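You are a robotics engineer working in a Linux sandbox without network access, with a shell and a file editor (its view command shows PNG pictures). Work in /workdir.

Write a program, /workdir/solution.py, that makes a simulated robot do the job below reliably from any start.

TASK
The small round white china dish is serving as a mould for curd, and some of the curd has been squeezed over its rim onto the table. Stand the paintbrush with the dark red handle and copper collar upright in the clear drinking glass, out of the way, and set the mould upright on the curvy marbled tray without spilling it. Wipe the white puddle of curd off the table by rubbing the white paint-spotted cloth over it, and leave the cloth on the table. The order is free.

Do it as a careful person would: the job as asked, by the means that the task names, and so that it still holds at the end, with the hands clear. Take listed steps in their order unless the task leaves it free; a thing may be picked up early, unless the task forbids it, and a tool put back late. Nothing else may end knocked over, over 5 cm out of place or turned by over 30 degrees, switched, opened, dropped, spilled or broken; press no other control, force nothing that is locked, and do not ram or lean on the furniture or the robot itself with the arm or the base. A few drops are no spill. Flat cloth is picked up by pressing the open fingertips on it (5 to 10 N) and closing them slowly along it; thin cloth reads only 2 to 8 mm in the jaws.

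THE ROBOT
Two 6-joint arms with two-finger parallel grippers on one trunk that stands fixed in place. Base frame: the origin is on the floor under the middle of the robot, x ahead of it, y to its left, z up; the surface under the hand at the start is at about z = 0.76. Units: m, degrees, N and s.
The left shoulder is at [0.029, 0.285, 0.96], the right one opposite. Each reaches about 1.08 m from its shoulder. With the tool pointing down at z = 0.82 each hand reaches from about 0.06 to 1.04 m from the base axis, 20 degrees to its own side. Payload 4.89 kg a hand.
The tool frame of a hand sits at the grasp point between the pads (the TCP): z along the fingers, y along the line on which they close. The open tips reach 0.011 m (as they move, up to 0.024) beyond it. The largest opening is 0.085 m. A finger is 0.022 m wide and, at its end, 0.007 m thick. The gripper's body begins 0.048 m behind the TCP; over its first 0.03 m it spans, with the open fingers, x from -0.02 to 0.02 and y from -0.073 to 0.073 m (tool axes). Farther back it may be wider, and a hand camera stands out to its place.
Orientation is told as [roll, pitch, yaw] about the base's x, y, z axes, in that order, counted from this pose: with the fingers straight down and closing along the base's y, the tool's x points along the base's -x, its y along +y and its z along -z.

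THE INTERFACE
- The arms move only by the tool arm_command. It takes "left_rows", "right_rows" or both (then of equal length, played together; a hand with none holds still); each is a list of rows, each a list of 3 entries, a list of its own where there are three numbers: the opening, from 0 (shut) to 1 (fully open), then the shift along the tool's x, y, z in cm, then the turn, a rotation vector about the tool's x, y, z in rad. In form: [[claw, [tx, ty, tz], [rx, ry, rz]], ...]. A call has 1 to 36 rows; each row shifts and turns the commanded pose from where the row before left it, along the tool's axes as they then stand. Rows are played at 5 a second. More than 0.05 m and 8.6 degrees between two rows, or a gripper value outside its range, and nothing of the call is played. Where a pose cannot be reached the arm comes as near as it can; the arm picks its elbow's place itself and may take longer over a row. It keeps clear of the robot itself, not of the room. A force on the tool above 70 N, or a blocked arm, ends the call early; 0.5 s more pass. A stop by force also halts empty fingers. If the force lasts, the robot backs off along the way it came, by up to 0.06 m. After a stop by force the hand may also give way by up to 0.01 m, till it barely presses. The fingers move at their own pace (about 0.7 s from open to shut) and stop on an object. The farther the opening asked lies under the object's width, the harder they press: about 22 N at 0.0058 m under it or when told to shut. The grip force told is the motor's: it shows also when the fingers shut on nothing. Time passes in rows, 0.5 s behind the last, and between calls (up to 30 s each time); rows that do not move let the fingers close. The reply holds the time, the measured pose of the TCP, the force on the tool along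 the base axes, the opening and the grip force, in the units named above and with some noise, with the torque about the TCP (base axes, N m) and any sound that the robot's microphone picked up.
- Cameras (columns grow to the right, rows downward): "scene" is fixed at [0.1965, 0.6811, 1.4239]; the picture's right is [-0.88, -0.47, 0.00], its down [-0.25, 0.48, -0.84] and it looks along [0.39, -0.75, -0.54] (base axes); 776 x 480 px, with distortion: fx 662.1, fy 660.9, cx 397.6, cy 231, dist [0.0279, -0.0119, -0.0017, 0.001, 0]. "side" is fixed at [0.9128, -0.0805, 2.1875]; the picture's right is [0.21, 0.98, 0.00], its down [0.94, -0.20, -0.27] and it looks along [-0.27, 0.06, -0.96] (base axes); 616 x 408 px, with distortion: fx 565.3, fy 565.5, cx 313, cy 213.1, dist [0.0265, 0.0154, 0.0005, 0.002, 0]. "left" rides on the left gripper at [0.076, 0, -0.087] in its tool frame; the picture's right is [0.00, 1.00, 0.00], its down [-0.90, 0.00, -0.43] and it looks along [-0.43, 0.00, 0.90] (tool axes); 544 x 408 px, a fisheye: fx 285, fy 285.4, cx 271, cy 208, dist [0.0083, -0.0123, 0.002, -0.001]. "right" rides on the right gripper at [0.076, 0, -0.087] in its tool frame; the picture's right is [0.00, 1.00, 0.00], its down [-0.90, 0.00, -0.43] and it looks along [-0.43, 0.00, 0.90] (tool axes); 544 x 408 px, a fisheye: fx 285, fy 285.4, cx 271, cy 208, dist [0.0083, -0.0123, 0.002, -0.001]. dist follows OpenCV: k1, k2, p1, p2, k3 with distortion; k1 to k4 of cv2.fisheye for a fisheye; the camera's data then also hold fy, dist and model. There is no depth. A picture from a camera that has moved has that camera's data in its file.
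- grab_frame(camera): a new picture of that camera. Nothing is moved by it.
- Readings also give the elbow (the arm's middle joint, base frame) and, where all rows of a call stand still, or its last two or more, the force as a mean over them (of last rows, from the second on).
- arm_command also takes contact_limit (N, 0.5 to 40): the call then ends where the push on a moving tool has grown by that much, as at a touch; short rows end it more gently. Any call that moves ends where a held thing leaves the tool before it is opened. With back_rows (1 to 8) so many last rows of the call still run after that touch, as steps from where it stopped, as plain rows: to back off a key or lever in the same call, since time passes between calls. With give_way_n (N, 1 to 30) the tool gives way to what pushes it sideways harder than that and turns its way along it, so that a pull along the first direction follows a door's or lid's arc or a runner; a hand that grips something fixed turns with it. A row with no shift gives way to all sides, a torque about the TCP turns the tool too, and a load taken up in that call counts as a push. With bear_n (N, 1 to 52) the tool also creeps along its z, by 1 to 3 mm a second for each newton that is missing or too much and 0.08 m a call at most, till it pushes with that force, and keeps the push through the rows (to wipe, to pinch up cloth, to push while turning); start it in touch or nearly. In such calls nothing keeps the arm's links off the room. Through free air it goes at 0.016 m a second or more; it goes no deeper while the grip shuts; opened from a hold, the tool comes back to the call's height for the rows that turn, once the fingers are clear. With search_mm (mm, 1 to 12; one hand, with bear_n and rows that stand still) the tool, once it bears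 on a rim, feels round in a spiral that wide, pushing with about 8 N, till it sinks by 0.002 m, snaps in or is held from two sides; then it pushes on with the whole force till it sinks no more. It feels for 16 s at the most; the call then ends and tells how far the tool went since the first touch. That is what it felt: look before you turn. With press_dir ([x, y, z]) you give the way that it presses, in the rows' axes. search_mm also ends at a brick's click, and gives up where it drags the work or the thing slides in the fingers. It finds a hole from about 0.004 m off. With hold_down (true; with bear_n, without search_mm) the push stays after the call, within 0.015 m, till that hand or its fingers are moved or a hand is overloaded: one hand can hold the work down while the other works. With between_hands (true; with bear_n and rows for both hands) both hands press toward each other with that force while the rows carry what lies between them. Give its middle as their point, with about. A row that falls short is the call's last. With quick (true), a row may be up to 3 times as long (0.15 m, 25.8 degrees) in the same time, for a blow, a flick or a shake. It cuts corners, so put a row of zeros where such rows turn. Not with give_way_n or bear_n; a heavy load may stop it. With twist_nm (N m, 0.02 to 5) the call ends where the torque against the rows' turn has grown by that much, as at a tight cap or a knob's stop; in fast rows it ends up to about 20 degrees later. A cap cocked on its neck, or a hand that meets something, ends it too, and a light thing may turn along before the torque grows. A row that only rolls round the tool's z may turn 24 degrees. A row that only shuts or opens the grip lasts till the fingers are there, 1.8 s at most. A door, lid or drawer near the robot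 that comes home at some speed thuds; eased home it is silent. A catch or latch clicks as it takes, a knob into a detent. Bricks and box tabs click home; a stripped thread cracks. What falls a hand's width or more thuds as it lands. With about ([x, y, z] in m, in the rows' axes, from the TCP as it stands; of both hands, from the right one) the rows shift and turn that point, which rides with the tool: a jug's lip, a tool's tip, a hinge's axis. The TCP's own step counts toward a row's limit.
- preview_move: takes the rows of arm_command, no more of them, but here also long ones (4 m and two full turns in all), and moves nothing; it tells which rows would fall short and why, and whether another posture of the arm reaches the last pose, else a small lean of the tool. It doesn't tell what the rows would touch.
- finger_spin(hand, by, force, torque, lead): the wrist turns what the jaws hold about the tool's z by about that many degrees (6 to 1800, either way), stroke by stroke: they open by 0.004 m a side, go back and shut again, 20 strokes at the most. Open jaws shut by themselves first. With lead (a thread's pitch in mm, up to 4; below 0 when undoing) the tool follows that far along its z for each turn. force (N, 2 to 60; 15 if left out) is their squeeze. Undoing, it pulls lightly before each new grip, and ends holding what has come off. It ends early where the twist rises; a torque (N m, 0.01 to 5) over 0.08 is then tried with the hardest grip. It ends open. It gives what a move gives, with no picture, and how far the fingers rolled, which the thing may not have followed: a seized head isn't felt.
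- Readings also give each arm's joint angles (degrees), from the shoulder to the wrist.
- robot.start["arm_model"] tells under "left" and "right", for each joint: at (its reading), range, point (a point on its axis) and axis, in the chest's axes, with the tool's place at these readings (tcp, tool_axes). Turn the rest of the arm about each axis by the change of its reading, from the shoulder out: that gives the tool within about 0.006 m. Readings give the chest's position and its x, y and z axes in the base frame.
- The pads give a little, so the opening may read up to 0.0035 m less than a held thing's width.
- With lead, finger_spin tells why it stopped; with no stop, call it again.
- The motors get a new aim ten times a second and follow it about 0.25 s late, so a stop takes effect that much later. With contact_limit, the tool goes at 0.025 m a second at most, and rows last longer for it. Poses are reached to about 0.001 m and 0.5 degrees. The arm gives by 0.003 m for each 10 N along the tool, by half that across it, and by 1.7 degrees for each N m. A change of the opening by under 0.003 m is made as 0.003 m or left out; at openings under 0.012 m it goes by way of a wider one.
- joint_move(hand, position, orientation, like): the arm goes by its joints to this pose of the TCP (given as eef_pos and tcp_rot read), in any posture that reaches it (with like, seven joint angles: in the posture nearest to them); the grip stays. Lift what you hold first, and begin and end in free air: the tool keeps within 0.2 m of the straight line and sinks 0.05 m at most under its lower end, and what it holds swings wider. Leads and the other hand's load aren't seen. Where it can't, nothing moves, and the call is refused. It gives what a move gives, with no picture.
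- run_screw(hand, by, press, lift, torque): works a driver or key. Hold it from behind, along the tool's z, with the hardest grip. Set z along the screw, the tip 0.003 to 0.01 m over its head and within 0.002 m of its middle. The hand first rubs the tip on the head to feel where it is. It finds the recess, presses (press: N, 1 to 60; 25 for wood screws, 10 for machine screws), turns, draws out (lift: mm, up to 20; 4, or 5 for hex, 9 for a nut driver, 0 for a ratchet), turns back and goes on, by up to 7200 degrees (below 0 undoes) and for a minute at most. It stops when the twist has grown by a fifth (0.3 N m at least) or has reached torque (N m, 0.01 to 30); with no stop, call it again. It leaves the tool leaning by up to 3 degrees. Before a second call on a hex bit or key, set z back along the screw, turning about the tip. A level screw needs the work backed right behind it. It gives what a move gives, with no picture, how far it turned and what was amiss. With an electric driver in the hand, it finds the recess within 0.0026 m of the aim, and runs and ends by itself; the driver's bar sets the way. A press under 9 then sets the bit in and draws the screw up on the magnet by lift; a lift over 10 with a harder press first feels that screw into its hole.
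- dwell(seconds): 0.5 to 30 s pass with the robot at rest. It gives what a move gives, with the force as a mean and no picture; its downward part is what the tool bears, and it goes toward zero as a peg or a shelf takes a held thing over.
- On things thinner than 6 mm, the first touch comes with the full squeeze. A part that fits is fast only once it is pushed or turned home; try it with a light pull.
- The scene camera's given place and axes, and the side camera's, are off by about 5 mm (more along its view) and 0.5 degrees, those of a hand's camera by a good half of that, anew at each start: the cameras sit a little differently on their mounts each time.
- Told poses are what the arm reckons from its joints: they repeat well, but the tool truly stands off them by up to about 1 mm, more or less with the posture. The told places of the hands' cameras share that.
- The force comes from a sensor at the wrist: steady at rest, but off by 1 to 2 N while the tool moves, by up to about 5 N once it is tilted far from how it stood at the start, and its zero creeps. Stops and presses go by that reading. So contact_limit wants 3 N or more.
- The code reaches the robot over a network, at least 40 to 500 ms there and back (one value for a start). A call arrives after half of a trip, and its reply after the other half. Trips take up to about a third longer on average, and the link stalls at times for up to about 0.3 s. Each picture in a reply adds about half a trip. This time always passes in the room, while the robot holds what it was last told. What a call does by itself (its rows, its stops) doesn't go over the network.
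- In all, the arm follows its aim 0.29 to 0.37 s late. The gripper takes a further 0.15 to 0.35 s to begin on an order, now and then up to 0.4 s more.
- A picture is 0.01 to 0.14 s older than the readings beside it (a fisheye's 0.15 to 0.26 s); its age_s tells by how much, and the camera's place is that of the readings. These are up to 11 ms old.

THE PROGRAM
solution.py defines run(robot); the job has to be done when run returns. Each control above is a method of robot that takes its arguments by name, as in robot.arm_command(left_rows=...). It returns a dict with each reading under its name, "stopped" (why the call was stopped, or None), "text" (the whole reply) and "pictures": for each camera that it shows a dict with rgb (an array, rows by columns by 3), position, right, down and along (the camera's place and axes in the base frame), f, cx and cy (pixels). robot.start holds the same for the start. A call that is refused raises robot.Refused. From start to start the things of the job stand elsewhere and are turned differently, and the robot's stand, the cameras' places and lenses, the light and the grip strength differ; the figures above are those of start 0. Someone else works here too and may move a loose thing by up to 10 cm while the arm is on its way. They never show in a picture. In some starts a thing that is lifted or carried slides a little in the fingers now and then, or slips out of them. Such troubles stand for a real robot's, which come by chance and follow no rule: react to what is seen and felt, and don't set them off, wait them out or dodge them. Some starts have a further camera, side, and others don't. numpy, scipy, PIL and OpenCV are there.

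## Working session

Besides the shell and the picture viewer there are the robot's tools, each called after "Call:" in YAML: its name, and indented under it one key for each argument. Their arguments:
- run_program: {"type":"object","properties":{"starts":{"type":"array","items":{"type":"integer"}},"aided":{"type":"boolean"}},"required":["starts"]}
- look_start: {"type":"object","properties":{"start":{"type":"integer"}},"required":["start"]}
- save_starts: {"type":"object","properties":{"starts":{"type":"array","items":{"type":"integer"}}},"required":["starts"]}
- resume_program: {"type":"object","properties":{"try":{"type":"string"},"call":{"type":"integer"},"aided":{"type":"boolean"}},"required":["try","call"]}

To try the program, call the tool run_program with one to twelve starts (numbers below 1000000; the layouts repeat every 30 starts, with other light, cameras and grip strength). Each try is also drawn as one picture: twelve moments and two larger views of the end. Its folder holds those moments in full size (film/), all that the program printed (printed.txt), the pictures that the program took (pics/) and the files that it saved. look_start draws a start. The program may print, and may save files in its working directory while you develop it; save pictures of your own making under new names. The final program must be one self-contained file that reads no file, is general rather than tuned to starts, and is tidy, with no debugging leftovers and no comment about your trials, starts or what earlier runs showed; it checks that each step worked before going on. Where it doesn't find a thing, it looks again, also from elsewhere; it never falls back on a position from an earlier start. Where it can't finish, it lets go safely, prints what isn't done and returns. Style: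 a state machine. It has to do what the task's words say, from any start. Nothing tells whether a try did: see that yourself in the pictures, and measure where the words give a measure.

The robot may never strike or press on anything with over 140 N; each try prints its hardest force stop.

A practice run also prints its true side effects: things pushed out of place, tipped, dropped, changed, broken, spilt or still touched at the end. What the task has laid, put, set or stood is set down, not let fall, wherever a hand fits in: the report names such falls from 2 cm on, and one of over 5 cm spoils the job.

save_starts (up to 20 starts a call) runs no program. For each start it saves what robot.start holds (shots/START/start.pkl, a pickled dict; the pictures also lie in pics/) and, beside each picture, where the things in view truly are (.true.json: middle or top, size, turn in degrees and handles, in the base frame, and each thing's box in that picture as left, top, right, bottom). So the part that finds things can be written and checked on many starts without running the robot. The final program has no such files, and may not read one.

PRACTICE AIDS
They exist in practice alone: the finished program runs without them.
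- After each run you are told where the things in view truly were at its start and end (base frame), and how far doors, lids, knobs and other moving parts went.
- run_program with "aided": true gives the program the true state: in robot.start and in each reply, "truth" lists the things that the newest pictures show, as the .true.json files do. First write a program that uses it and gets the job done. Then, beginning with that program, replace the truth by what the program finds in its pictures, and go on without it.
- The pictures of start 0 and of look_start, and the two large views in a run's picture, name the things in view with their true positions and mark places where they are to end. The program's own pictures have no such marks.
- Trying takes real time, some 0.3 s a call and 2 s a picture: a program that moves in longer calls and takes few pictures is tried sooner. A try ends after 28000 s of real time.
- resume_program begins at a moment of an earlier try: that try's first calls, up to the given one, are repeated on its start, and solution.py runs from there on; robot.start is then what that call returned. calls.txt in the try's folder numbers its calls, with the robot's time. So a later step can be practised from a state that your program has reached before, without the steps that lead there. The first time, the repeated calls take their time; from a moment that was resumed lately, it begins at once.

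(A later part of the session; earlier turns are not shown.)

```bash
cd /workdir; mkdir -p src; cat > src/a_head.py <<'E'
"""Stand the red brush in the glass, set the curd mould on the tray, wipe up the puddle.

Things are found by matching their outlines in the pictures, and are looked at
again from close by just before each grasp. Units: m, degrees, N; base frame.
"""
from collections import Counter, namedtuple
from itertools import product

import cv2
import numpy as np
from scipy import ndimage, optimize
from scipy.spatial.transform import Rotation

UP = np.array([0.0, 0.0, 1.0])
TABLE = 0.76
WORK_AREA = (0.16, 1.18, -0.56, 0.50)       # x from, x to, y from, y to

FULL_OPENING = 0.085
FINGER_TIP = 0.024                          # beyond the TCP, jaws nearly shut
FINGER_HALF_WIDTH = 0.011
TRAVEL_HEIGHT = TABLE + 0.27

BRUSH_LENGTH = 0.177                        # from its foot to the end of the collar
BRUSH_RADIUS = 0.004
GLASS_RADIUS, GLASS_RIM, GLASS_FLOOR = 0.0385, TABLE + 0.092, TABLE + 0.012
DISH_RADIUS, DISH_HEIGHT, DISH_FLARE = 0.042, 0.027, 12.0
TRAY_RIM, TRAY_FLOOR, TRAY_LOBE = TABLE + 0.02, TABLE + 0.004, 0.068
CLOTH_SIDE = 0.172

Pose = namedtuple("Pose", "position axes")
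Stick = namedtuple("Stick", "foot axis")    # the axis points to the bristles
Post = namedtuple("Post", "centre radius top")


class Setback(Exception):
    """A step did not go as planned."""


# ---------------------------------------------------------------- geometry

def unit(vector):
    return vector / (np.linalg.norm(vector) + 1e-12)


def heading(azimuth):
    return np.array([np.cos(np.radians(azimuth)), np.sin(np.radians(azimuth)), 0.0])


def azimuth_of(vector):
    return float(np.degrees(np.arctan2(vector[1], vector[0])))


def wrap(angle):
    return (angle + 180.0) % 360.0 - 180.0


def at(point, z):
    return np.array([point[0], point[1], z])


def gap(a, b):
    """Distance in plan."""
    return float(np.hypot(a[0] - b[0], a[1] - b[1]))


def lean_of(axis):
    return float(np.degrees(np.arccos(np.clip(axis[2], -1.0, 1.0))))


def tool_axes(yaw=0.0, pitch=0.0, roll=0.0):
    turn = Rotation.from_euler("xyz", [roll, pitch, yaw], degrees=True)
    return turn.as_matrix() @ np.diag([-1.0, 1.0, -1.0])


def turn_onto(a, b):
    """The smallest rotation that takes direction a to direction b."""
    normal = np.cross(a, b)
    return Rotation.from_rotvec(unit(normal) * np.arctan2(np.linalg.norm(normal), a @ b)).as_matrix()


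def shifted(pose, shift):
    return Pose(pose.position + shift, pose.axes)


def in_tool(pose, stick):
    return Stick(pose.axes.T @ (stick.foot - pose.position), pose.axes.T @ stick.axis)


def in_base(pose, stick):
    return Stick(pose.position + pose.axes @ stick.foot, pose.axes @ stick.axis)


def clearance(pose, opening, posts):
    """Smallest distance from the gripper and its camera, taken as balls, to upright posts."""
    finger, knuckle = opening / 2 + 0.004, 0.03 + opening / 4
    balls = np.array([[0, finger, 0.012, 0.012], [0, -finger, 0.012, 0.012],
                      [0, knuckle, -0.05, 0.024], [0, -knuckle, -0.05, 0.024],
                      [0, 0, -0.1, 0.045], [0, 0, -0.17, 0.045], [0, 0, -0.24, 0.065],
                      [0.076, 0, -0.095, 0.03]])
    centres = pose.position + balls[:, :3] @ pose.axes.T
    least = 1.0
    for post in posts:
        beside = np.linalg.norm(centres[:, :2] - post.centre[:2], axis=1) - post.radius
        distance = np.hypot(np.maximum(beside, 0), np.maximum(centres[:, 2] - post.top, 0))
        least = min(least, float(np.min(distance - balls[:, 3])))
    return least


E
cat > src/c_hand.py <<'E'
# ---------------------------------------------------------------- the arms

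class Hand:
    """One arm with its gripper and its camera."""

    ARM_SPAN, ARM_OFFSET, WRIST_LINK, TOOL_LENGTH = 0.80, 0.127, 0.1, 0.242

    def __init__(self, robot, side):
        self.robot, self.side = robot, side
        self.sign = 1.0 if side == "left" else -1.0
        self.reading = robot.start
        self.opening = float(robot.start[side + "_grip_width"])
        self.load = None
        self.camera_shift = np.zeros(3)
        first_joint = robot.start["arm_model"][side]["point"][0]
        self.shoulder = np.add(robot.start["chest position"], first_joint)

    @property
    def pose(self):
        roll, pitch, yaw = self.reading[self.side + "_tcp_rot"]
        return Pose(np.array(self.reading[self.side + "_eef_pos"], float), tool_axes(yaw, pitch, roll))

    @property
    def width(self):
        return self.reading[self.side + "_grip_width"]

    def bearing(self, point):
        """Azimuth in which the arm points when its wrist is over the point."""
        out = point - self.shoulder
        aside = np.arcsin(min(1.0, self.ARM_OFFSET / np.hypot(out[0], out[1])))
        return azimuth_of(out) + self.sign * np.degrees(aside)

    def spare_reach(self, pose):
        """How much farther the arm could stretch at this pose; below 0 it is not to be used."""
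        along = pose.axes[:, 2]
        wrist = pose.position - along * self.TOOL_LENGTH
        across = heading(self.bearing(wrist) + 90.0)
        link = unit(np.cross(along, across))
        joint = wrist + self.sign * across * self.ARM_OFFSET - link * self.WRIST_LINK
        twist = azimuth_of([-pose.axes[:, 0] @ link, -pose.axes[:, 0] @ np.cross(link, along)])
        span = np.linalg.norm(joint - self.shoulder)
        if abs(twist) > 160 or abs(along @ across) > 0.88 or joint[2] < TABLE + 0.125:
            return -1.0
        return min(self.ARM_SPAN - span, span - 0.22)

    def play(self, rows, **options):
        """Play rows; True if they ran to their end."""
        for first in range(0, len(rows), 36):
            self.reading = self.robot.arm_command(**{self.side + "_rows": rows[first:first + 36]}, **options)
            if self.reading["stopped"]:
                return False
        return True

    def row(self, shift=(0, 0, 0), turn=(0, 0, 0)):
        return [min(1.0, self.opening / FULL_OPENING), [100.0 * float(s) for s in shift], [float(t) for t in turn]]

    def rows_to(self, goal, step, turn_step, eased):
        """Rows along the straight line to the goal, none longer than step and turn_step."""
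        position, axes = self.pose
        shift = goal.position - position
        turn = Rotation.from_matrix(axes.T @ goal.axes).as_rotvec()
        steps = max(np.linalg.norm(shift) / step, np.degrees(np.linalg.norm(turn)) / turn_step)
        count = max(1, int(np.ceil(steps + (2 if eased else 0))))
        index = np.arange(count)
        shares = np.minimum(np.minimum(index + 1, count - index), 3.0 if eased else 1.0)
        rows = []
        for share in shares / shares.sum():
            rows.append(self.row(axes.T @ shift * share, turn * share))
            axes = axes @ Rotation.from_rotvec(turn * share).as_matrix()
        return rows

    def move(self, goal, step=0.035, turn_step=6.0):
        """Move through free air; anything but arriving with the load in hand is a setback."""
        finished = self.play(self.rows_to(goal, step, turn_step, eased=True))
        self.check_load()
        if not finished:
            raise Setback("the %s arm was stopped: %s" % (self.side, self.reading["stopped"]))
        if np.linalg.norm(self.pose.position - goal.position) > 0.012:
            raise Setback("the %s arm fell short of its goal" % self.side)

    def feel(self, goal, step=0.003, force=4.0):
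        """Move slowly toward the goal; True if something was touched on the way."""
        return not self.play(self.rows_to(goal, step, 3.0, eased=False), contact_limit=force)

    def nudge(self, shift):
        self.play([self.row(self.pose.axes.T @ shift), self.row(), self.row()])

    def set_opening(self, opening):
        self.opening = opening
        self.play([self.row()] * 4)

    def shut(self):
        self.opening = 0.0
        self.play([self.row()])
        self.play([self.row()] * 2)

    def release(self, opening):
        self.load = None
        self.set_opening(opening)

    def check_load(self):
        if self.load and self.width < 0.0015:
            lost, self.load = self.load, None
            raise Setback("the %s slipped out of the fingers" % lost)

    def rise(self):
        """Go up to the travel height, drawing in where the arm is at full stretch."""
        position, axes = self.pose
        if position[2] < TRAVEL_HEIGHT - 0.01:
            goal = Pose(at(position, TRAVEL_HEIGHT), axes)
            self.move(self.within_reach(goal))

    def within_reach(self, pose):
        """The pose, drawn in toward the shoulder as far as need be."""
        inward = unit(at(self.shoulder - pose.position, 0.0))
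        for pull in np.arange(0.0, 0.4, 0.01):
            if self.spare_reach(shifted(pose, inward * pull)) >= 0:
                return shifted(pose, inward * pull)
        return pose

    def travel(self, goal):
        """Go to a pose over the top of everything that stands on the table."""
        start = self.pose
        turn = np.degrees(Rotation.from_matrix(start.axes.T @ goal.axes).magnitude())
        if gap(start.position, goal.position) > 0.05 or turn > 25:
            self.rise()
            start = self.pose
            over = self.within_reach(Pose(at(goal.position, max(goal.position[2], TRAVEL_HEIGHT)), goal.axes))
            if turn > 50:
                middle = (start.position + over.position) / 2
                bearing = self.bearing(middle)
                yaws = [wrap(azimuth_of(pose.axes[:, 1]) - 90.0 - bearing) for pose in (start, over)]
                self.move(self.within_reach(Pose(middle, tool_axes(bearing + np.mean(yaws)))))
            self.move(over)
        if np.linalg.norm(self.pose.position - goal.position) > 0.002 or turn <= 25:
            self.move(goal)

    def park(self):
        self.travel(Pose(self.shoulder + [0.36, self.sign * 0.22, 0.17], tool_axes(self.sign * 20.0)))

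    def look(self):
        picture = self.robot.grab_frame(camera=self.side)["pictures"][self.side]
        return View(picture, self.pose.axes @ self.camera_shift, self.opening)


E
cat > src/b_vision.py <<'E'
class View:
    def __init__(self, picture, shift=0.0, opening=None):
        self.picture = picture

E
cat > src/d_job.py <<'E'
# ---------------------------------------------------------------- planning

BRUSH_OPENING, DISH_OPENING, CLOTH_OPENING = 0.034, 0.026, 0.068
BRUSH_LEAN = 4.5                            # against the rim, with its foot near the same wall
BRUSH_AT_RIM = 0.0312                       # from the glass's axis
PINCH_DEPTH = 0.0105                        # the fingertips stay above the curd


def brush_grip(brush, tilt, along=0.116):
    """Pose that takes a lying brush, the tool leaning by tilt over its bristles."""
    axes = tool_axes(azimuth_of(brush.axis), tilt)
    axes = turn_onto(unit(at(brush.axis, 0.0)), brush.axis) @ axes
    position = brush.foot + brush.axis * along - axes[:, 2] * 0.014
    corner = FINGER_TIP * abs(axes[2, 2]) + FINGER_HALF_WIDTH * abs(axes[2, 0])
    position[2] = max(position[2], TABLE + 0.001 + corner)
    return Pose(position, axes)


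def standing_pose(held, glass, azimuth):
    """Pose in which the held brush stands on the glass's floor and leans on the rim nearest the hand."""
    toward = -heading(azimuth)
    slope = np.tan(np.radians(BRUSH_LEAN))
    axes = tool_axes(azimuth, -45.0)
    axes = turn_onto(axes @ held.axis, unit(UP + toward * slope)) @ axes
    foot = at(glass, GLASS_FLOOR) + toward * (BRUSH_AT_RIM - slope * (GLASS_RIM - GLASS_FLOOR))
    return Pose(foot - axes @ held.foot, axes)


def over_glass(pose, azimuth, height):
    """The standing pose, raised and brought toward the middle of the glass."""
    return shifted(pose, UP * height + heading(azimuth) * 0.018)


def dish_grip(dish, azimuth, floor=TABLE):
    """Pose that pinches the dish's wall on the side of the azimuth."""
    axes = tool_axes(azimuth - 90.0, 0.0, -DISH_FLARE)
    rim = at(dish, floor + DISH_HEIGHT) + heading(azimuth) * (DISH_RADIUS - 0.0015)
    return Pose(rim - axes[:, 2] * (FINGER_TIP - PINCH_DEPTH), axes)


def best_of(options, merit):
    """The option of the highest merit, or None if none has a merit of at least 0."""
    best = max(options, key=merit, default=None)
    return best if best is not None and merit(best) >= 0 else None


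def rating(hand, poses, opening, posts):
    """Merit of a set of poses: below 0 if one is out of reach or too near to something."""
    reach = min(hand.spare_reach(pose) for pose in poses)
    room = min(clearance(pose, opening, posts) for pose in poses) - 0.004
    return min(reach, room) if min(reach, room) < 0 else min(reach, 0.04) + 2 * min(room, 0.04) + 0.05


def rubbing_path(points, margin=0.012, pitch=0.016):
    """Strokes to and fro over the points, first along y and then along x."""
    low, high = points.min(axis=0) - margin, points.max(axis=0) + margin
    path = []
    for axis in (1, 0):
        lanes = np.linspace(low[1 - axis], high[1 - axis], int(np.ceil((high - low)[1 - axis] / pitch)) + 1)
        for index, lane in enumerate(lanes if axis else lanes[::-1]):
            for end in (low[axis], high[axis])[::1 if index % 2 == 0 else -1]:
                path.append((lane, end) if axis else (end, lane))
    return np.array(path)


# ---------------------------------------------------------------- the job

class Job:
    """The state machine: each state is a method that returns the next state."""

    CHORES = {"brush": "the brush is not standing in the glass",
              "dish": "the mould is not on the tray",
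              "puddle": "the puddle is not wiped up"}
    TRIES = 8

    def __init__(self, robot):
        self.robot = robot
        self.hands = [Hand(robot, "left"), Hand(robot, "right")]
        self.hand = self.hands[0]
        self.done = set()
        self.tries = Counter()
        self.glass = self.dish = self.tray = self.brush = self.cloth = self.puddle = None

    def run(self):
        state = self.survey
        while state:
            try:
                state = state()
            except (Setback, self.robot.Refused) as setback:
                print("Setback:", setback)
                state = None if state == self.recover else self.recover
        for chore, text in self.CHORES.items():
            if chore not in self.done:
                print("Not done:", text)

    # -- helpers

    def use(self, hand):
        """Make this the working hand, with the other one out of its way."""
        self.hand = hand
        for other in self.hands:
            if other is not hand and other.sign * other.pose.position[1] < abs(other.shoulder[1]) + 0.2:
                other.park()
        return hand

    def posts(self, *but):
        posts = {}
        if self.glass is not None:
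            posts["glass"] = Post(self.glass, GLASS_RADIUS + 0.002, GLASS_RIM)
        if self.dish is not None:
            posts["dish"] = Post(self.dish, DISH_RADIUS, TABLE + DISH_HEIGHT + 0.004)
        posts = [post for name, post in posts.items() if name not in but]
        if self.brush is not None and "brush" not in but:
            for point in self.brush.foot + np.outer([0.1, 0.13, 0.16, 0.19], self.brush.axis):
                posts.append(Post(point, 0.012, point[2] + 0.004))
        return posts

    def view_from_above(self, hand, point, height=0.17):
        """A picture of the place from nearly straight above."""
        yaw = hand.bearing(point)
        poses = [Pose(at(point, TABLE + height) + heading(yaw) * ahead, tool_axes(yaw, pitch))
                 for ahead, pitch in ((0.03, 0.0), (-0.02, 0.0), (-0.06, -12.0), (-0.1, -25.0))]
        for pose in poses:
            if clearance(pose, hand.opening, self.posts()) < 0.03:
                pose = Pose(at(pose.position, TRAVEL_HEIGHT), pose.axes)
            if hand.spare_reach(pose) >= 0:
                break
        hand.travel(hand.within_reach(pose))
        return hand.look()

    # -- states

    def survey(self):
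        self.tries["survey"] += 1
        views = []
        for x, pitch in ((0.44, 0.0), (0.76, -10.0)):
            for hand, y in zip(self.hands, (0.13, -0.2)):
                hand.opening = FULL_OPENING
                hand.travel(Pose(np.array([x, y, TABLE + 0.31]), tool_axes(0.0, pitch)))
                views.append(hand.look())
        views.append(View(self.robot.grab_frame(camera="scene")["pictures"]["scene"]))
        self.glass, self.dish, self.tray = find_glass(views), find_dish(views), find_tray(views)
        self.brush, self.cloth, self.puddle = find_lying_brush(views), find_cloth(views), find_puddle(views)
        return self.choose

    def choose(self):
        for chore, state in (("brush", self.pick_brush), ("dish", self.pick_dish), ("puddle", self.pinch_cloth)):
            if chore not in self.done and self.tries[chore] < self.TRIES:
                self.tries[chore] += 1
                return state
        return self.finish

    def stand_azimuth(self, hand, held):
        straight = azimuth_of(self.glass - hand.shoulder) + hand.sign * 7.0

        def merit(azimuth):
            pose = standing_pose(held, self.glass, azimuth)
            poses = [pose, over_glass(pose, azimuth, 0.1)]
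            value = rating(hand, poses, BRUSH_OPENING, self.posts("glass", "brush"))
            return value if value < 0 else value - 0.0003 * abs(azimuth - straight)

        return best_of(straight + np.arange(-40.0, 41.0, 10.0), merit)

    def pick_brush(self):
        def merit(option):
            hand, tilt = option
            grip = brush_grip(self.brush, tilt)
            if self.stand_azimuth(hand, in_tool(grip, self.brush)) is None:
                return -1.0
            value = rating(hand, [grip, shifted(grip, UP * 0.1)], BRUSH_OPENING, self.posts("brush"))
            return value if value < 0 else value + 0.004 * tilt

        option = best_of(product(self.hands, (45.0, 37.0, 30.0)), merit)
        if option is None:
            raise Setback("no hand can take the brush to the glass")
        hand, tilt = self.use(option[0]), option[1]
        hand.opening = BRUSH_OPENING
        views = [self.view_from_above(hand, self.brush.foot + self.brush.axis * 0.09)]
        for height in (0.1, 0.025):
            hand.travel(shifted(brush_grip(self.brush, tilt), UP * height))
            views = [views[0], hand.look()]
            brush = find_lying_brush(views, self.brush)
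            moved, self.brush = gap(brush.foot, self.brush.foot) > 0.012, brush
            if moved:
                return self.choose
        grip = brush_grip(self.brush, tilt)
        if hand.feel(grip, step=0.005):
            hand.nudge(UP * 0.001)
        hand.shut()
        hand.load = "brush"
        hand.check_load()
        self.held = in_tool(hand.pose, self.brush)
        self.brush = None
        hand.move(shifted(hand.pose, UP * 0.05), step=0.015)
        self.held = find_held_brush(hand.look(), hand.pose, self.held)
        return self.carry_brush

    def carry_brush(self):
        hand = self.hand
        azimuth = self.azimuth = self.stand_azimuth(hand, self.held)
        pose = over_glass(standing_pose(self.held, self.glass, azimuth), azimuth, 0.125)
        hand.travel(hand.within_reach(Pose(pose.position - heading(azimuth) * 0.13, tool_axes(azimuth, -28.0))))
        self.glass = find_glass([hand.look()], self.glass)
        for height in (0.1, 0.045):
            pose = over_glass(standing_pose(self.held, self.glass, azimuth), azimuth, height)
            hand.move(pose, step=0.02)
            view = hand.look()
            self.held = find_held_brush(view, hand.pose, self.held)
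            glass = find_glass([view], self.glass)
            moved, self.glass = gap(glass, self.glass) > 0.012, glass
            if moved:
                return self.carry_brush
        return self.stand_brush

    def stand_brush(self):
        hand = self.hand
        pose = standing_pose(self.held, self.glass, self.azimuth)
        hand.move(over_glass(pose, self.azimuth, 0.016), step=0.01, turn_step=3.0)
        hand.move(shifted(pose, UP * 0.008), step=0.005)
        hand.feel(shifted(pose, -UP * 0.012), step=0.001, force=3.0)
        hand.nudge(UP * 0.0005)
        hand.look()
        hand.release(0.009)
        for opening in (0.014, 0.038):
            hand.set_opening(opening)
        hand.move(shifted(hand.pose, -hand.pose.axes[:, 2] * 0.07), step=0.015)
        return self.check_brush

    def check_brush(self):
        hand = self.hand
        views = [hand.look()]
        aside = Pose(hand.pose.position + heading(self.azimuth - 90.0 * hand.sign) * 0.08 + UP * 0.08
                     - heading(self.azimuth) * 0.04, tool_axes(self.azimuth + 15.0 * hand.sign, -28.0))
        hand.move(shifted(hand.pose, UP * 0.04 - heading(self.azimuth) * 0.03))
        hand.move(hand.within_reach(aside))
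        views.append(hand.look())
        self.glass = find_glass(views, self.glass)
        self.brush = find_standing_brush(views, self.glass)
        self.done.add("brush")
        self.tries["straighten"] += 1
        if lean_of(self.brush.axis) > 20 and self.tries["straighten"] < 5:
            return self.straighten_brush
        return self.choose

    def straighten_brush(self):
        hand, brush = self.hand, self.brush

        def grip_for(option):
            azimuth, angle = option
            axes = tool_axes(azimuth, -angle)
            axes = turn_onto(UP, brush.axis) @ axes
            return Pose(brush.foot + brush.axis * 0.131 - axes[:, 2] * 0.012, axes)

        def merit(option):
            grip = grip_for(option)
            value = rating(hand, [grip, shifted(grip, -grip.axes[:, 2] * 0.06)], 0.042, self.posts("brush"))
            if value < 0 or self.stand_azimuth(hand, in_tool(grip, brush)) is None or grip.axes[2, 2] > -0.38:
                return -1.0
            return value + 0.001 * option[1] - 0.0003 * abs(option[0] - self.azimuth)

        option = best_of(product(self.azimuth + np.arange(-30.0, 31.0, 15.0), (45.0, 36.0, 27.0)), merit)
        if option is None:
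            return self.choose
        grip = grip_for(option)
        hand.opening = 0.042
        hand.move(shifted(grip, UP * 0.04 - grip.axes[:, 2] * 0.1))
        hand.move(shifted(grip, -grip.axes[:, 2] * 0.06), step=0.02)
        hand.look()
        hand.feel(grip, step=0.005)
        hand.shut()
        hand.load = "brush"
        hand.check_load()
        self.held = in_tool(hand.pose, brush)
        self.brush = None
        self.done.discard("brush")
        hand.move(shifted(hand.pose, brush.axis * 0.025 + UP * 0.004), step=0.005)
        self.azimuth = self.stand_azimuth(hand, self.held)
        pose = over_glass(standing_pose(self.held, self.glass, self.azimuth), self.azimuth, 0.045)
        hand.move(pose, step=0.008, turn_step=3.0)
        view = hand.look()
        self.held = find_held_brush(view, hand.pose, self.held)
        self.glass = find_glass([view], self.glass)
        return self.stand_brush

    def pinch_azimuth(self, hand, place, floor, prefer):
        def merit(azimuth):
            grip = dish_grip(place, azimuth, floor)
            value = rating(hand, [grip, shifted(grip, UP * 0.08)], DISH_OPENING, self.posts("dish"))
            return value if value < 0 else value - 0.0002 * abs(wrap(azimuth - prefer))

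        return best_of(np.arange(0.0, 360.0, 10.0), merit)

    def pick_dish(self):
        hand = self.use(self.hands[0])
        hand.opening = DISH_OPENING
        self.tray = find_tray([self.view_from_above(hand, self.tray)], self.tray)
        azimuth = self.azimuth = self.pinch_azimuth(hand, self.dish, TABLE, hand.bearing(self.dish) + 110.0)
        for height in (0.09, 0.02):
            grip = dish_grip(self.dish, azimuth)
            hand.travel(shifted(grip, -grip.axes[:, 2] * height))
            dish = find_dish([hand.look()], self.dish)
            moved, self.dish = gap(dish, self.dish) > 0.012, dish
            if moved:
                return self.choose
        if hand.feel(dish_grip(self.dish, azimuth), step=0.004, force=3.0):
            raise Setback("the fingers met the dish")
        hand.shut()
        hand.load = "dish"
        hand.check_load()
        hand.look()
        return self.carry_dish

    def carry_dish(self):
        hand = self.hand
        goal_azimuth = self.pinch_azimuth(hand, self.tray, TRAY_FLOOR, self.azimuth)
        start, start_azimuth = self.dish, self.azimuth
        hand.move(dish_grip(start, start_azimuth, TRAY_RIM + 0.014), step=0.008)
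        hand.look()
        for share in (0.33, 0.66, 1.0):
            place = start + (self.tray - start) * share
            self.azimuth = start_azimuth + wrap(goal_azimuth - start_azimuth) * share
            hand.move(dish_grip(place, self.azimuth, TRAY_RIM + 0.014), step=0.018, turn_step=3.0)
            view = hand.look()
        self.tray = find_tray([view], self.tray)
        hand.move(dish_grip(self.tray, self.azimuth, TRAY_FLOOR + 0.012), step=0.008)
        hand.feel(dish_grip(self.tray, self.azimuth, TRAY_FLOOR - 0.006), step=0.002, force=3.0)
        hand.release(0.018)
        hand.move(shifted(hand.pose, -hand.pose.axes[:, 2] * 0.09), step=0.012)
        self.dish = find_dish([hand.look()], self.tray)
        self.done.add("dish")
        return self.choose

    def pinch_cloth(self):
        hand = self.use(self.hands[0])
        hand.opening = CLOTH_OPENING
        self.puddle = find_puddle([self.view_from_above(hand, self.puddle.mean(axis=0))])
        self.cloth = find_cloth([self.view_from_above(hand, self.cloth)], self.cloth)

        def merit(yaw):
            value = rating(hand, [Pose(at(self.cloth, TABLE + 0.02), tool_axes(yaw))], CLOTH_OPENING, self.posts())
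            return value if value < 0 else value - 0.0002 * abs(yaw)

        axes = tool_axes(best_of(np.arange(-90.0, 91.0, 15.0), merit))
        hand.travel(Pose(at(self.cloth, TABLE + 0.05), axes))
        self.cloth = find_cloth([hand.look()], self.cloth)
        hand.feel(Pose(at(self.cloth, TABLE + 0.008), axes), step=0.004, force=5.0)
        rows = [hand.row()] * 3
        for hand.opening in np.append(np.linspace(CLOTH_OPENING, 0.0, 17), [0.0] * 3):
            rows.append(hand.row())
        hand.play(rows, bear_n=7.0)
        hand.load = "cloth"
        hand.move(Pose(at(self.cloth, TABLE + 0.15), axes), step=0.02)
        hand.look()
        return self.wipe

    def wipe(self):
        hand = self.hand
        axes = hand.pose.axes
        middle = self.puddle.mean(axis=0)
        hand.move(Pose(at(middle, TABLE + 0.15), axes), step=0.025)
        hand.move(Pose(at(middle, TABLE + 0.05), axes), step=0.012)
        hand.feel(Pose(at(middle, TABLE + 0.02), axes), step=0.004, force=5.0)
        hand.play([hand.row()] * 15, bear_n=8.0)
        rows, here = [], middle[:2]
        for point in rubbing_path(self.puddle[:, :2]):
            count = int(np.ceil(gap(point, here) / 0.012))
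            rows += [hand.row(axes.T @ at(point - here, 0.0) / count * [1, 1, 0])] * count
            here = point
        hand.play(rows, bear_n=8.0)
        hand.check_load()
        hand.move(Pose(at(hand.pose.position, TABLE + 0.15), axes), step=0.015)
        hand.move(Pose(at(self.cloth, TABLE + 0.15), axes), step=0.025)
        hand.move(Pose(at(self.cloth, TABLE + 0.05), axes), step=0.015)
        hand.feel(Pose(at(self.cloth, TABLE + 0.028), axes), step=0.004, force=4.0)
        hand.release(CLOTH_OPENING)
        hand.move(shifted(hand.pose, UP * 0.12), step=0.02)
        self.view_from_above(hand, self.cloth)
        self.view_from_above(hand, middle, 0.12)
        self.robot.grab_frame(camera="scene")
        self.done.add("puddle")
        return self.choose

    def recover(self):
        for hand in self.hands:
            hand.rise()
        return self.finish

    def finish(self):
        for hand in self.hands:
            hand.rise()


def run(robot):
    Job(robot).run()
E
cat > dev/patch_log.py <<'E'


# ================= development only =================
import pickle, sys, json, traceback
class Spy:
    def __init__(s, robot):
        s.r=robot; s.start=robot.start; s.Refused=robot.Refused; s.last=robot.start; s.log=[]; s.f=open('trace.txt','w'); s.n=0; s.T={}; s.note(robot.start)
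    def note(s,r):
        for t in r.get('truth',[]):
            if t['name']!='brush tuft': s.T[t['name']]=t
        s.tufts=[t['centre'] for t in r.get('truth',[]) if t['name']=='brush tuft']
    def where(s):
        return '/'.join(f.name for f in traceback.extract_stack()[:-2] if f.name not in('run','<module>','play','call') and 'solution' in f.filename)
    def __getattr__(s,name):
        def call(**k):
            r=getattr(s.r,name)(**k); s.n+=1; s.note(r); w=s.where()
            if 'left_eef_pos' in r: s.last=r
            L=s.last; tr=''
            if 'truth' in r:
                now={t['name']:t for t in r['truth']}
                for n in ('dark red round brush','water glass','china mixing dish','marbled tray','blotting cloth'):
                    if n in now: tr+=' %s%s%s'%(n.split()[-1][:2],str(now[n]['centre']).replace(' ',''),now[n].get('tilt',''))
            if name=='arm_command':
                h='left' if 'left_rows' in k else 'right'
                o={a:b for a,b in k.items() if 'rows' not in a}
                s.f.write('%d %s %s n%d %s t%.0f %s %s F%s w%.4f g%.0f q%s %s |%s\n'%(s.n,w,h[0],len(k[h+'_rows']),o or '',L['clock'],L[h+'_eef_pos'],L[h+'_tcp_rot'],L[h+'_force'],L[h+'_grip_width'],L[h+'_finger_force'],[round(q) for q in L[h+'_joint angles']],r['stopped'] or '',tr))
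                extra=[x for x in r if not x.startswith(('left','right','chest')) and x not in('stopped','text','clock','truth','pictures')]
                if extra: s.f.write('    EXTRA %s\n'%{x:r[x] for x in extra})
            elif name=='grab_frame':
                c=k['camera']
                s.log.append(dict(n=s.n,where=w,cam=c,pic=r['pictures'][c],T=dict(s.T),tufts=s.tufts,read={a:b for a,b in L.items() if a.startswith(('left','right'))}))
                s.f.write('%d %s LOOK %s |%s\n'%(s.n,w,c,tr))
            s.f.flush()
            return r
        return call
SPY=None
def run(robot):
    global SPY
    SPY=Spy(robot)
    try: Job(SPY).run()
    finally:
        for e in SPY.log:
            e['pic']=dict(e['pic']); e['pic']['png']=cv2.imencode('.png',np.asarray(e['pic'].pop('rgb')))[1]
        pickle.dump(SPY.log,open('log.pkl','wb'))
E
cat > dev/patch_truth.py <<'E'
def _c(n): return np.array(SPY.T[n]['centre'],float)
def find_glass(views,near=None): return _c('water glass')
def find_dish(views,near=None): return _c('china mixing dish')
def find_tray(views,near=None): return _c('marbled tray')-heading(SPY.T['marbled tray']['yaw']+90)*0.046
def find_cloth(views,near=None): return _c('blotting cloth')
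def find_puddle(views):
    t=np.array(SPY.T['white table']['top']); c=t+[-0.33,-0.366,0]
    return c+np.array([[-0.035,-0.043,0],[0.035,0.043,0]])
def find_lying_brush(views,near=None):
    c=_c('dark red round brush'); u=heading(SPY.T['dark red round brush']['yaw']+90)
    for t in SPY.tufts:
        if abs(np.linalg.norm(t-c)-0.094)<0.002 and abs(t[2]-c[2])<0.02: u=unit(t-c)
    return Stick(c-u*0.0885,u)
def find_standing_brush(views,glass):
    c=_c('dark red round brush'); tl=np.radians(SPY.T['dark red round brush']['tilt'])
    u=unit(at(c-_c('water glass'),0))*np.sin(tl)+UP*np.cos(tl)
    print('lean',SPY.T['dark red round brush']['tilt'])
    return Stick(c-u*0.0885,u)
def find_held_brush(view,pose,held):
    c=_c('dark red round brush'); b=in_base(pose,held)
    d=pose.axes.T@(c-b.foot-b.axis*0.0885); dt=SPY.T['dark red round brush']['tilt']-lean_of(b.axis)
    if np.linalg.norm(d)>0.003 or abs(dt)>2: print('inhand',SPY.n,np.round(d*1000),round(dt))
    return Stick(held.foot+d*[1,0,1],held.axis)
E
cat > dev/build.sh <<'E'
#!/bin/bash
# build.sh [final|log|truth]
cd /workdir; cat src/a_head.py src/b_vision.py src/c_hand.py src/d_job.py > solution.py
[ "$1" != final ] && cat dev/patch_log.py >> solution.py
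[ "$1" = truth ] && cat dev/patch_truth.py >> solution.py
[ -n "$2" ] && cat $2 >> solution.py
python3 -m py_compile solution.py && wc -l solution.py
E
chmod +x dev/build.sh; dev/build.sh truth; python3 - <<'E'
import pickle,numpy as np,types
exec(open('/workdir/solution.py').read())
st=pickle.load(open('/workdir/shots/2/start.pkl','rb'))
R=types.SimpleNamespace(start=st)
for side,p,rpy,q in [('left',[0.8703,0.1662,0.9501],[0,0,0],37.1),('right',[0.88,-0.064,0.9469],[0,0,0],1.3),('left',[0.7969,0.1965,0.9124],[0,45,88],75.1),('left',[0.9174,-0.0424,0.9959],[0,-45.3,-21.1],51.9),('right',[0.8271,-0.0462,0.9306],[0,-25,0],68.5)]:
    h=Hand(R,side); a=np.radians(q)
    print(side,0.80-h.spare_reach(Pose(np.array(p),tool_axes(rpy[2],rpy[1],rpy[0]))),np.sqrt(0.425**2+0.392**2+2*0.425*0.392*np.cos(a)),h.bearing(np.array(p)))
E
```

```text
718 solution.py
left 0.7751901946961169 0.774625048061684 -8.796367009624698
right 0.8175631412026765 0.8169475120387619 15.2941777329388
left 0.649344160213934 0.6480475651363446 -7.387040168597396
left 0.7359184057763097 0.7347689116973428 -20.85268932533033
right 0.6772232006320855 0.6755791654162641 17.41394896256045
```

Call:
run_program:
  starts: [31,34]
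  aided: true

```text
start 31: the program ran to its end; ended at 216 s after 136 calls; force stops 0; side effects: rag was laid on the spill, not wiped over it; picture: runs/011_start31/film.png
truly, at the start (base frame, m): dark red round brush middle [0.796, 0.212, 0.782], turned -2.0 degrees; water glass middle [0.835, 0.055, 0.806], turned 111.0 degrees; china mixing dish middle [0.563, -0.237, 0.773], turned -85.0 degrees; marbled tray middle [0.851, 0.216, 0.77], turned -90.0 degrees; blotting cloth middle [0.638, 0.013, 0.763], its own corners [[0.546, 0.092, 0.763], [0.558, -0.075, 0.763], [0.725, -0.064, 0.766], [0.713, 0.102, 0.763]], 100% lying open; white table top [0.775, 0.4, 0.76], turned -90.0 degrees; brush tuft middle [0.883, -0.31, 0.919], turned to 0.0 degrees (shut 0.0, open 75.0); lamp black paint pan middle [0.587, 0.312, 0.766], turned -101.0 degrees; blue grey paint pan middle [0.594, 0.35, 0.766], turned -101.0 degrees; violet paint pan middle [0.625, 0.305, 0.766], turned -101.0 degrees; long-haired rigger brush middle [0.876, -0.243, 0.837], turned 95.0 degrees; rose paint pan middle [0.632, 0.343, 0.766], turned -101.0 degrees; burnt sienna paint pan middle [0.601, 0.388, 0.766], turned -101.0 degrees; fat wash brush middle [0.892, -0.259, 0.84], turned -153.0 degrees; scarlet paint pan middle [0.64, 0.381, 0.766], turned -101.0 degrees; fine detail brush middle [0.9, -0.234, 0.837], turned -41.0 degrees
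truly, at the end (base frame, m): dark red round brush middle [0.802, 0.066, 0.859], turned -120.0 degrees; water glass middle [0.835, 0.055, 0.806], turned 111.0 degrees; china mixing dish middle [0.806, 0.216, 0.778], turned -85.0 degrees; marbled tray middle [0.851, 0.216, 0.77], turned -90.0 degrees; blotting cloth middle [0.64, 0.012, 0.763], its own corners [[0.548, 0.092, 0.763], [0.561, -0.075, 0.763], [0.726, -0.065, 0.766], [0.713, 0.101, 0.763]], 100% lying open; white table top [0.775, 0.4, 0.76], turned -90.0 degrees; violet paint pan middle [0.625, 0.305, 0.766], turned -101.0 degrees; long-haired rigger brush middle [0.876, -0.243, 0.837], turned 95.0 degrees; pink peony candle middle [0.89, 0.208, 0.793], turned -70.0 degrees; lamp black paint pan middle [0.587, 0.312, 0.766], turned -101.0 degrees; fine detail brush middle [0.9, -0.234, 0.837], turned -41.0 degrees; fat wash brush middle [0.892, -0.259, 0.84], turned -153.0 degrees; brush tuft middle [0.883, -0.31, 0.919], turned to 0.0 degrees (shut 0.0, open 75.0); rose paint pan middle [0.632, 0.343, 0.766], turned -101.0 degrees; brush pot middle [0.89, -0.245, 0.812], turned -90.0 degrees; blue grey paint pan middle [0.594, 0.35, 0.766], turned -101.0 degrees
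truly, parts that move: brush tuft turns from 0 (shut) to 75 (open) degrees: 0 at the start, 0 to 0.6 on the way, 0 at the end; palette lid turns from 0 (shut) to 180 (open) degrees: 180 at the start, 180 to 180 on the way, 180 at the end; pad cover turns from 0 (shut) to 184 (open) degrees: -0 at the start, -0 to -0 on the way, -0 at the end; brush tuft turns from 0 (shut) to 75 (open) degrees: 0 at the start, 0 to 0 on the way, 0 at the end; brush tuft turns from 0 (shut) to 75 (open) degrees: 0 at the start, 0 to 0 on the way, 0 at the end; brush tuft turns from 0 (shut) to 75 (open) degrees: -0 at the start, -0 to -0 on the way, -0 at the end; brush tuft turns from 0 (shut) to 75 (open) degrees: 0.6 at the start, 0.6 to 0.6 on the way, 0.6 at the end; brush tuft turns from 0 (shut) to 75 (open) degrees: -0 at the start, -0 to -0 on the way, -0 at the end
lean 38
lean 38
lean 12
Setback: the cloth slipped out of the fingers
Not done: the puddle is not wiped up

start 34: the program ran to its end; ended at 254 s after 120 calls; force stops 0; side effects: none; picture: runs/011_start34/film.png
truly, at the start (base frame, m): dark red round brush middle [0.846, 0.162, 0.782], turned -2.0 degrees; water glass middle [0.994, -0.054, 0.806], turned 2.0 degrees; china mixing dish middle [0.648, -0.314, 0.773], turned -157.0 degrees; marbled tray middle [0.901, 0.166, 0.77], turned -90.0 degrees; blotting cloth middle [0.688, -0.037, 0.763], its own corners [[0.596, 0.042, 0.763], [0.608, -0.125, 0.763], [0.775, -0.114, 0.766], [0.763, 0.052, 0.763]], 100% lying open; white table top [0.825, 0.35, 0.76], turned -90.0 degrees; lamp black paint pan middle [0.637, 0.262, 0.766], turned -101.0 degrees; blue grey paint pan middle [0.644, 0.3, 0.766], turned -101.0 degrees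; violet paint pan middle [0.675, 0.255, 0.766], turned -101.0 degrees; rose paint pan middle [0.682, 0.293, 0.766], turned -101.0 degrees; burnt sienna paint pan middle [0.651, 0.338, 0.766], turned -101.0 degrees; scarlet paint pan middle [0.69, 0.331, 0.766], turned -101.0 degrees; folding palette middle [0.674, 0.353, 0.766], turned -101.0 degrees; sap green paint pan middle [0.658, 0.376, 0.766], turned -101.0 degrees; orange paint pan middle [0.697, 0.368, 0.766], turned -101.0 degrees; turquoise paint pan middle [0.666, 0.414, 0.766], turned -101.0 degrees
truly, at the end (base frame, m): dark red round brush middle [0.972, -0.044, 0.843], turned -105.0 degrees; water glass middle [0.994, -0.054, 0.806], turned 2.0 degrees; china mixing dish middle [0.855, 0.165, 0.778], turned -159.0 degrees; marbled tray middle [0.901, 0.166, 0.77], turned -90.0 degrees; blotting cloth middle [0.692, -0.037, 0.772], its own corners [[0.605, 0.02, 0.763], [0.645, -0.093, 0.763], [0.743, -0.073, 0.764], [0.758, -0.017, 0.764]], 51% lying open; white table top [0.825, 0.35, 0.76], turned -90.0 degrees; lamp black paint pan middle [0.637, 0.262, 0.766], turned -101.0 degrees; brush tuft middle [0.916, -0.025, 0.917], turned to -0.0 degrees (shut 0.0, open 75.0); violet paint pan middle [0.675, 0.255, 0.766], turned -101.0 degrees; blue grey paint pan middle [0.644, 0.3, 0.766], turned -101.0 degrees; brush tuft middle [0.879, -0.267, 0.915], turned to 0.6 degrees (shut 0.0, open 75.0); rose paint pan middle [0.682, 0.293, 0.766], turned -101.0 degrees
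truly, parts that move: brush tuft turns from 0 (shut) to 75 (open) degrees: 0.6 at the start, 0 to 0.6 on the way, 0.6 at the end; palette lid turns from 0 (shut) to 180 (open) degrees: 180 at the start, 180 to 180 on the way, 180 at the end; brush tuft turns from 0 (shut) to 75 (open) degrees: 0.6 at the start, 0.6 to 0.6 on the way, 0.6 at the end; brush tuft turns from 0 (shut) to 75 (open) degrees: 0 at the start, 0 to 0 on the way, 0 at the end; pad cover turns from 0 (shut) to 184 (open) degrees: -0 at the start, -0 to -0 on the way, -0 at the end; water mister trigger turns from 0 (shut) to 20 (open) degrees: -0 at the start, -0 to -0 on the way, -0 at the end; brush tuft turns from 0 (shut) to 75 (open) degrees: -0 at the start, -0 to -0 on the way, -0 at the end; brush tuft turns from 0 (shut) to 75 (open) degrees: 0.2 at the start, 0.2 to 0.2 on the way, 0.2 at the end
lean 38
```

```bash
cd /workdir; ls; wc -l src/*.py dev/*; cat src/a_head.py src/b_vision.py
```

```text
__pycache__
dev
pics
runs
shots
solution.py
src
start0
view
  108 src/a_head.py
    4 src/b_vision.py
  145 src/c_hand.py
  394 src/d_job.py
   45 dev/base.py
    7 dev/build.sh
   27 dev/cam.py
   16 dev/mont.py
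   44 dev/patch_log.py
   23 dev/patch_truth.py
   19 dev/table.py
  832 total
"""Stand the red brush in the glass, set the curd mould on the tray, wipe up the puddle.

Things are found by matching their outlines in the pictures, and are looked at
again from close by just before each grasp. Units: m, degrees, N; base frame.
"""
from collections import Counter, namedtuple
from itertools import product

import cv2
import numpy as np
from scipy import ndimage, optimize
from scipy.spatial.transform import Rotation

UP = np.array([0.0, 0.0, 1.0])
TABLE = 0.76
WORK_AREA = (0.16, 1.18, -0.56, 0.50)       # x from, x to, y from, y to

FULL_OPENING = 0.085
FINGER_TIP = 0.024                          # beyond the TCP, jaws nearly shut
FINGER_HALF_WIDTH = 0.011
TRAVEL_HEIGHT = TABLE + 0.27

BRUSH_LENGTH = 0.177                        # from its foot to the end of the collar
BRUSH_RADIUS = 0.004
GLASS_RADIUS, GLASS_RIM, GLASS_FLOOR = 0.0385, TABLE + 0.092, TABLE + 0.012
DISH_RADIUS, DISH_HEIGHT, DISH_FLARE = 0.042, 0.027, 12.0
TRAY_RIM, TRAY_FLOOR, TRAY_LOBE = TABLE + 0.02, TABLE + 0.004, 0.068
CLOTH_SIDE = 0.172

Pose = namedtuple("Pose", "position axes")
Stick = namedtuple("Stick", "foot axis")    # the axis points to the bristles
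Post = namedtuple("Post", "centre radius top")


class Setback(Exception):
    """A step did not go as planned."""


# ---------------------------------------------------------------- geometry

def unit(vector):
    return vector / (np.linalg.norm(vector) + 1e-12)


def heading(azimuth):
    return np.array([np.cos(np.radians(azimuth)), np.sin(np.radians(azimuth)), 0.0])


def azimuth_of(vector):
    return float(np.degrees(np.arctan2(vector[1], vector[0])))


def wrap(angle):
    return (angle + 180.0) % 360.0 - 180.0


def at(point, z):
    return np.array([point[0], point[1], z])


def gap(a, b):
    """Distance in plan."""
    return float(np.hypot(a[0] - b[0], a[1] - b[1]))


def lean_of(axis):
    return float(np.degrees(np.arccos(np.clip(axis[2], -1.0, 1.0))))


def tool_axes(yaw=0.0, pitch=0.0, roll=0.0):
    turn = Rotation.from_euler("xyz", [roll, pitch, yaw], degrees=True)
    return turn.as_matrix() @ np.diag([-1.0, 1.0, -1.0])


def turn_onto(a, b):
    """The smallest rotation that takes direction a to direction b."""
    normal = np.cross(a, b)
    return Rotation.from_rotvec(unit(normal) * np.arctan2(np.linalg.norm(normal), a @ b)).as_matrix()


def shifted(pose, shift):
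    return Pose(pose.position + shift, pose.axes)


def in_tool(pose, stick):
    return Stick(pose.axes.T @ (stick.foot - pose.position), pose.axes.T @ stick.axis)


def in_base(pose, stick):
    return Stick(pose.position + pose.axes @ stick.foot, pose.axes @ stick.axis)


def clearance(pose, opening, posts):
    """Smallest distance from the gripper and its camera, taken as balls, to upright posts."""
    finger, knuckle = opening / 2 + 0.004, 0.03 + opening / 4
    balls = np.array([[0, finger, 0.012, 0.012], [0, -finger, 0.012, 0.012],
                      [0, knuckle, -0.05, 0.024], [0, -knuckle, -0.05, 0.024],
                      [0, 0, -0.1, 0.045], [0, 0, -0.17, 0.045], [0, 0, -0.24, 0.065],
                      [0.076, 0, -0.095, 0.03]])
    centres = pose.position + balls[:, :3] @ pose.axes.T
    least = 1.0
    for post in posts:
        beside = np.linalg.norm(centres[:, :2] - post.centre[:2], axis=1) - post.radius
        distance = np.hypot(np.maximum(beside, 0), np.maximum(centres[:, 2] - post.top, 0))
        least = min(least, float(np.min(distance - balls[:, 3])))
    return least


class View:
    def __init__(self, picture, shift=0.0, opening=None):
        self.picture = picture
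```

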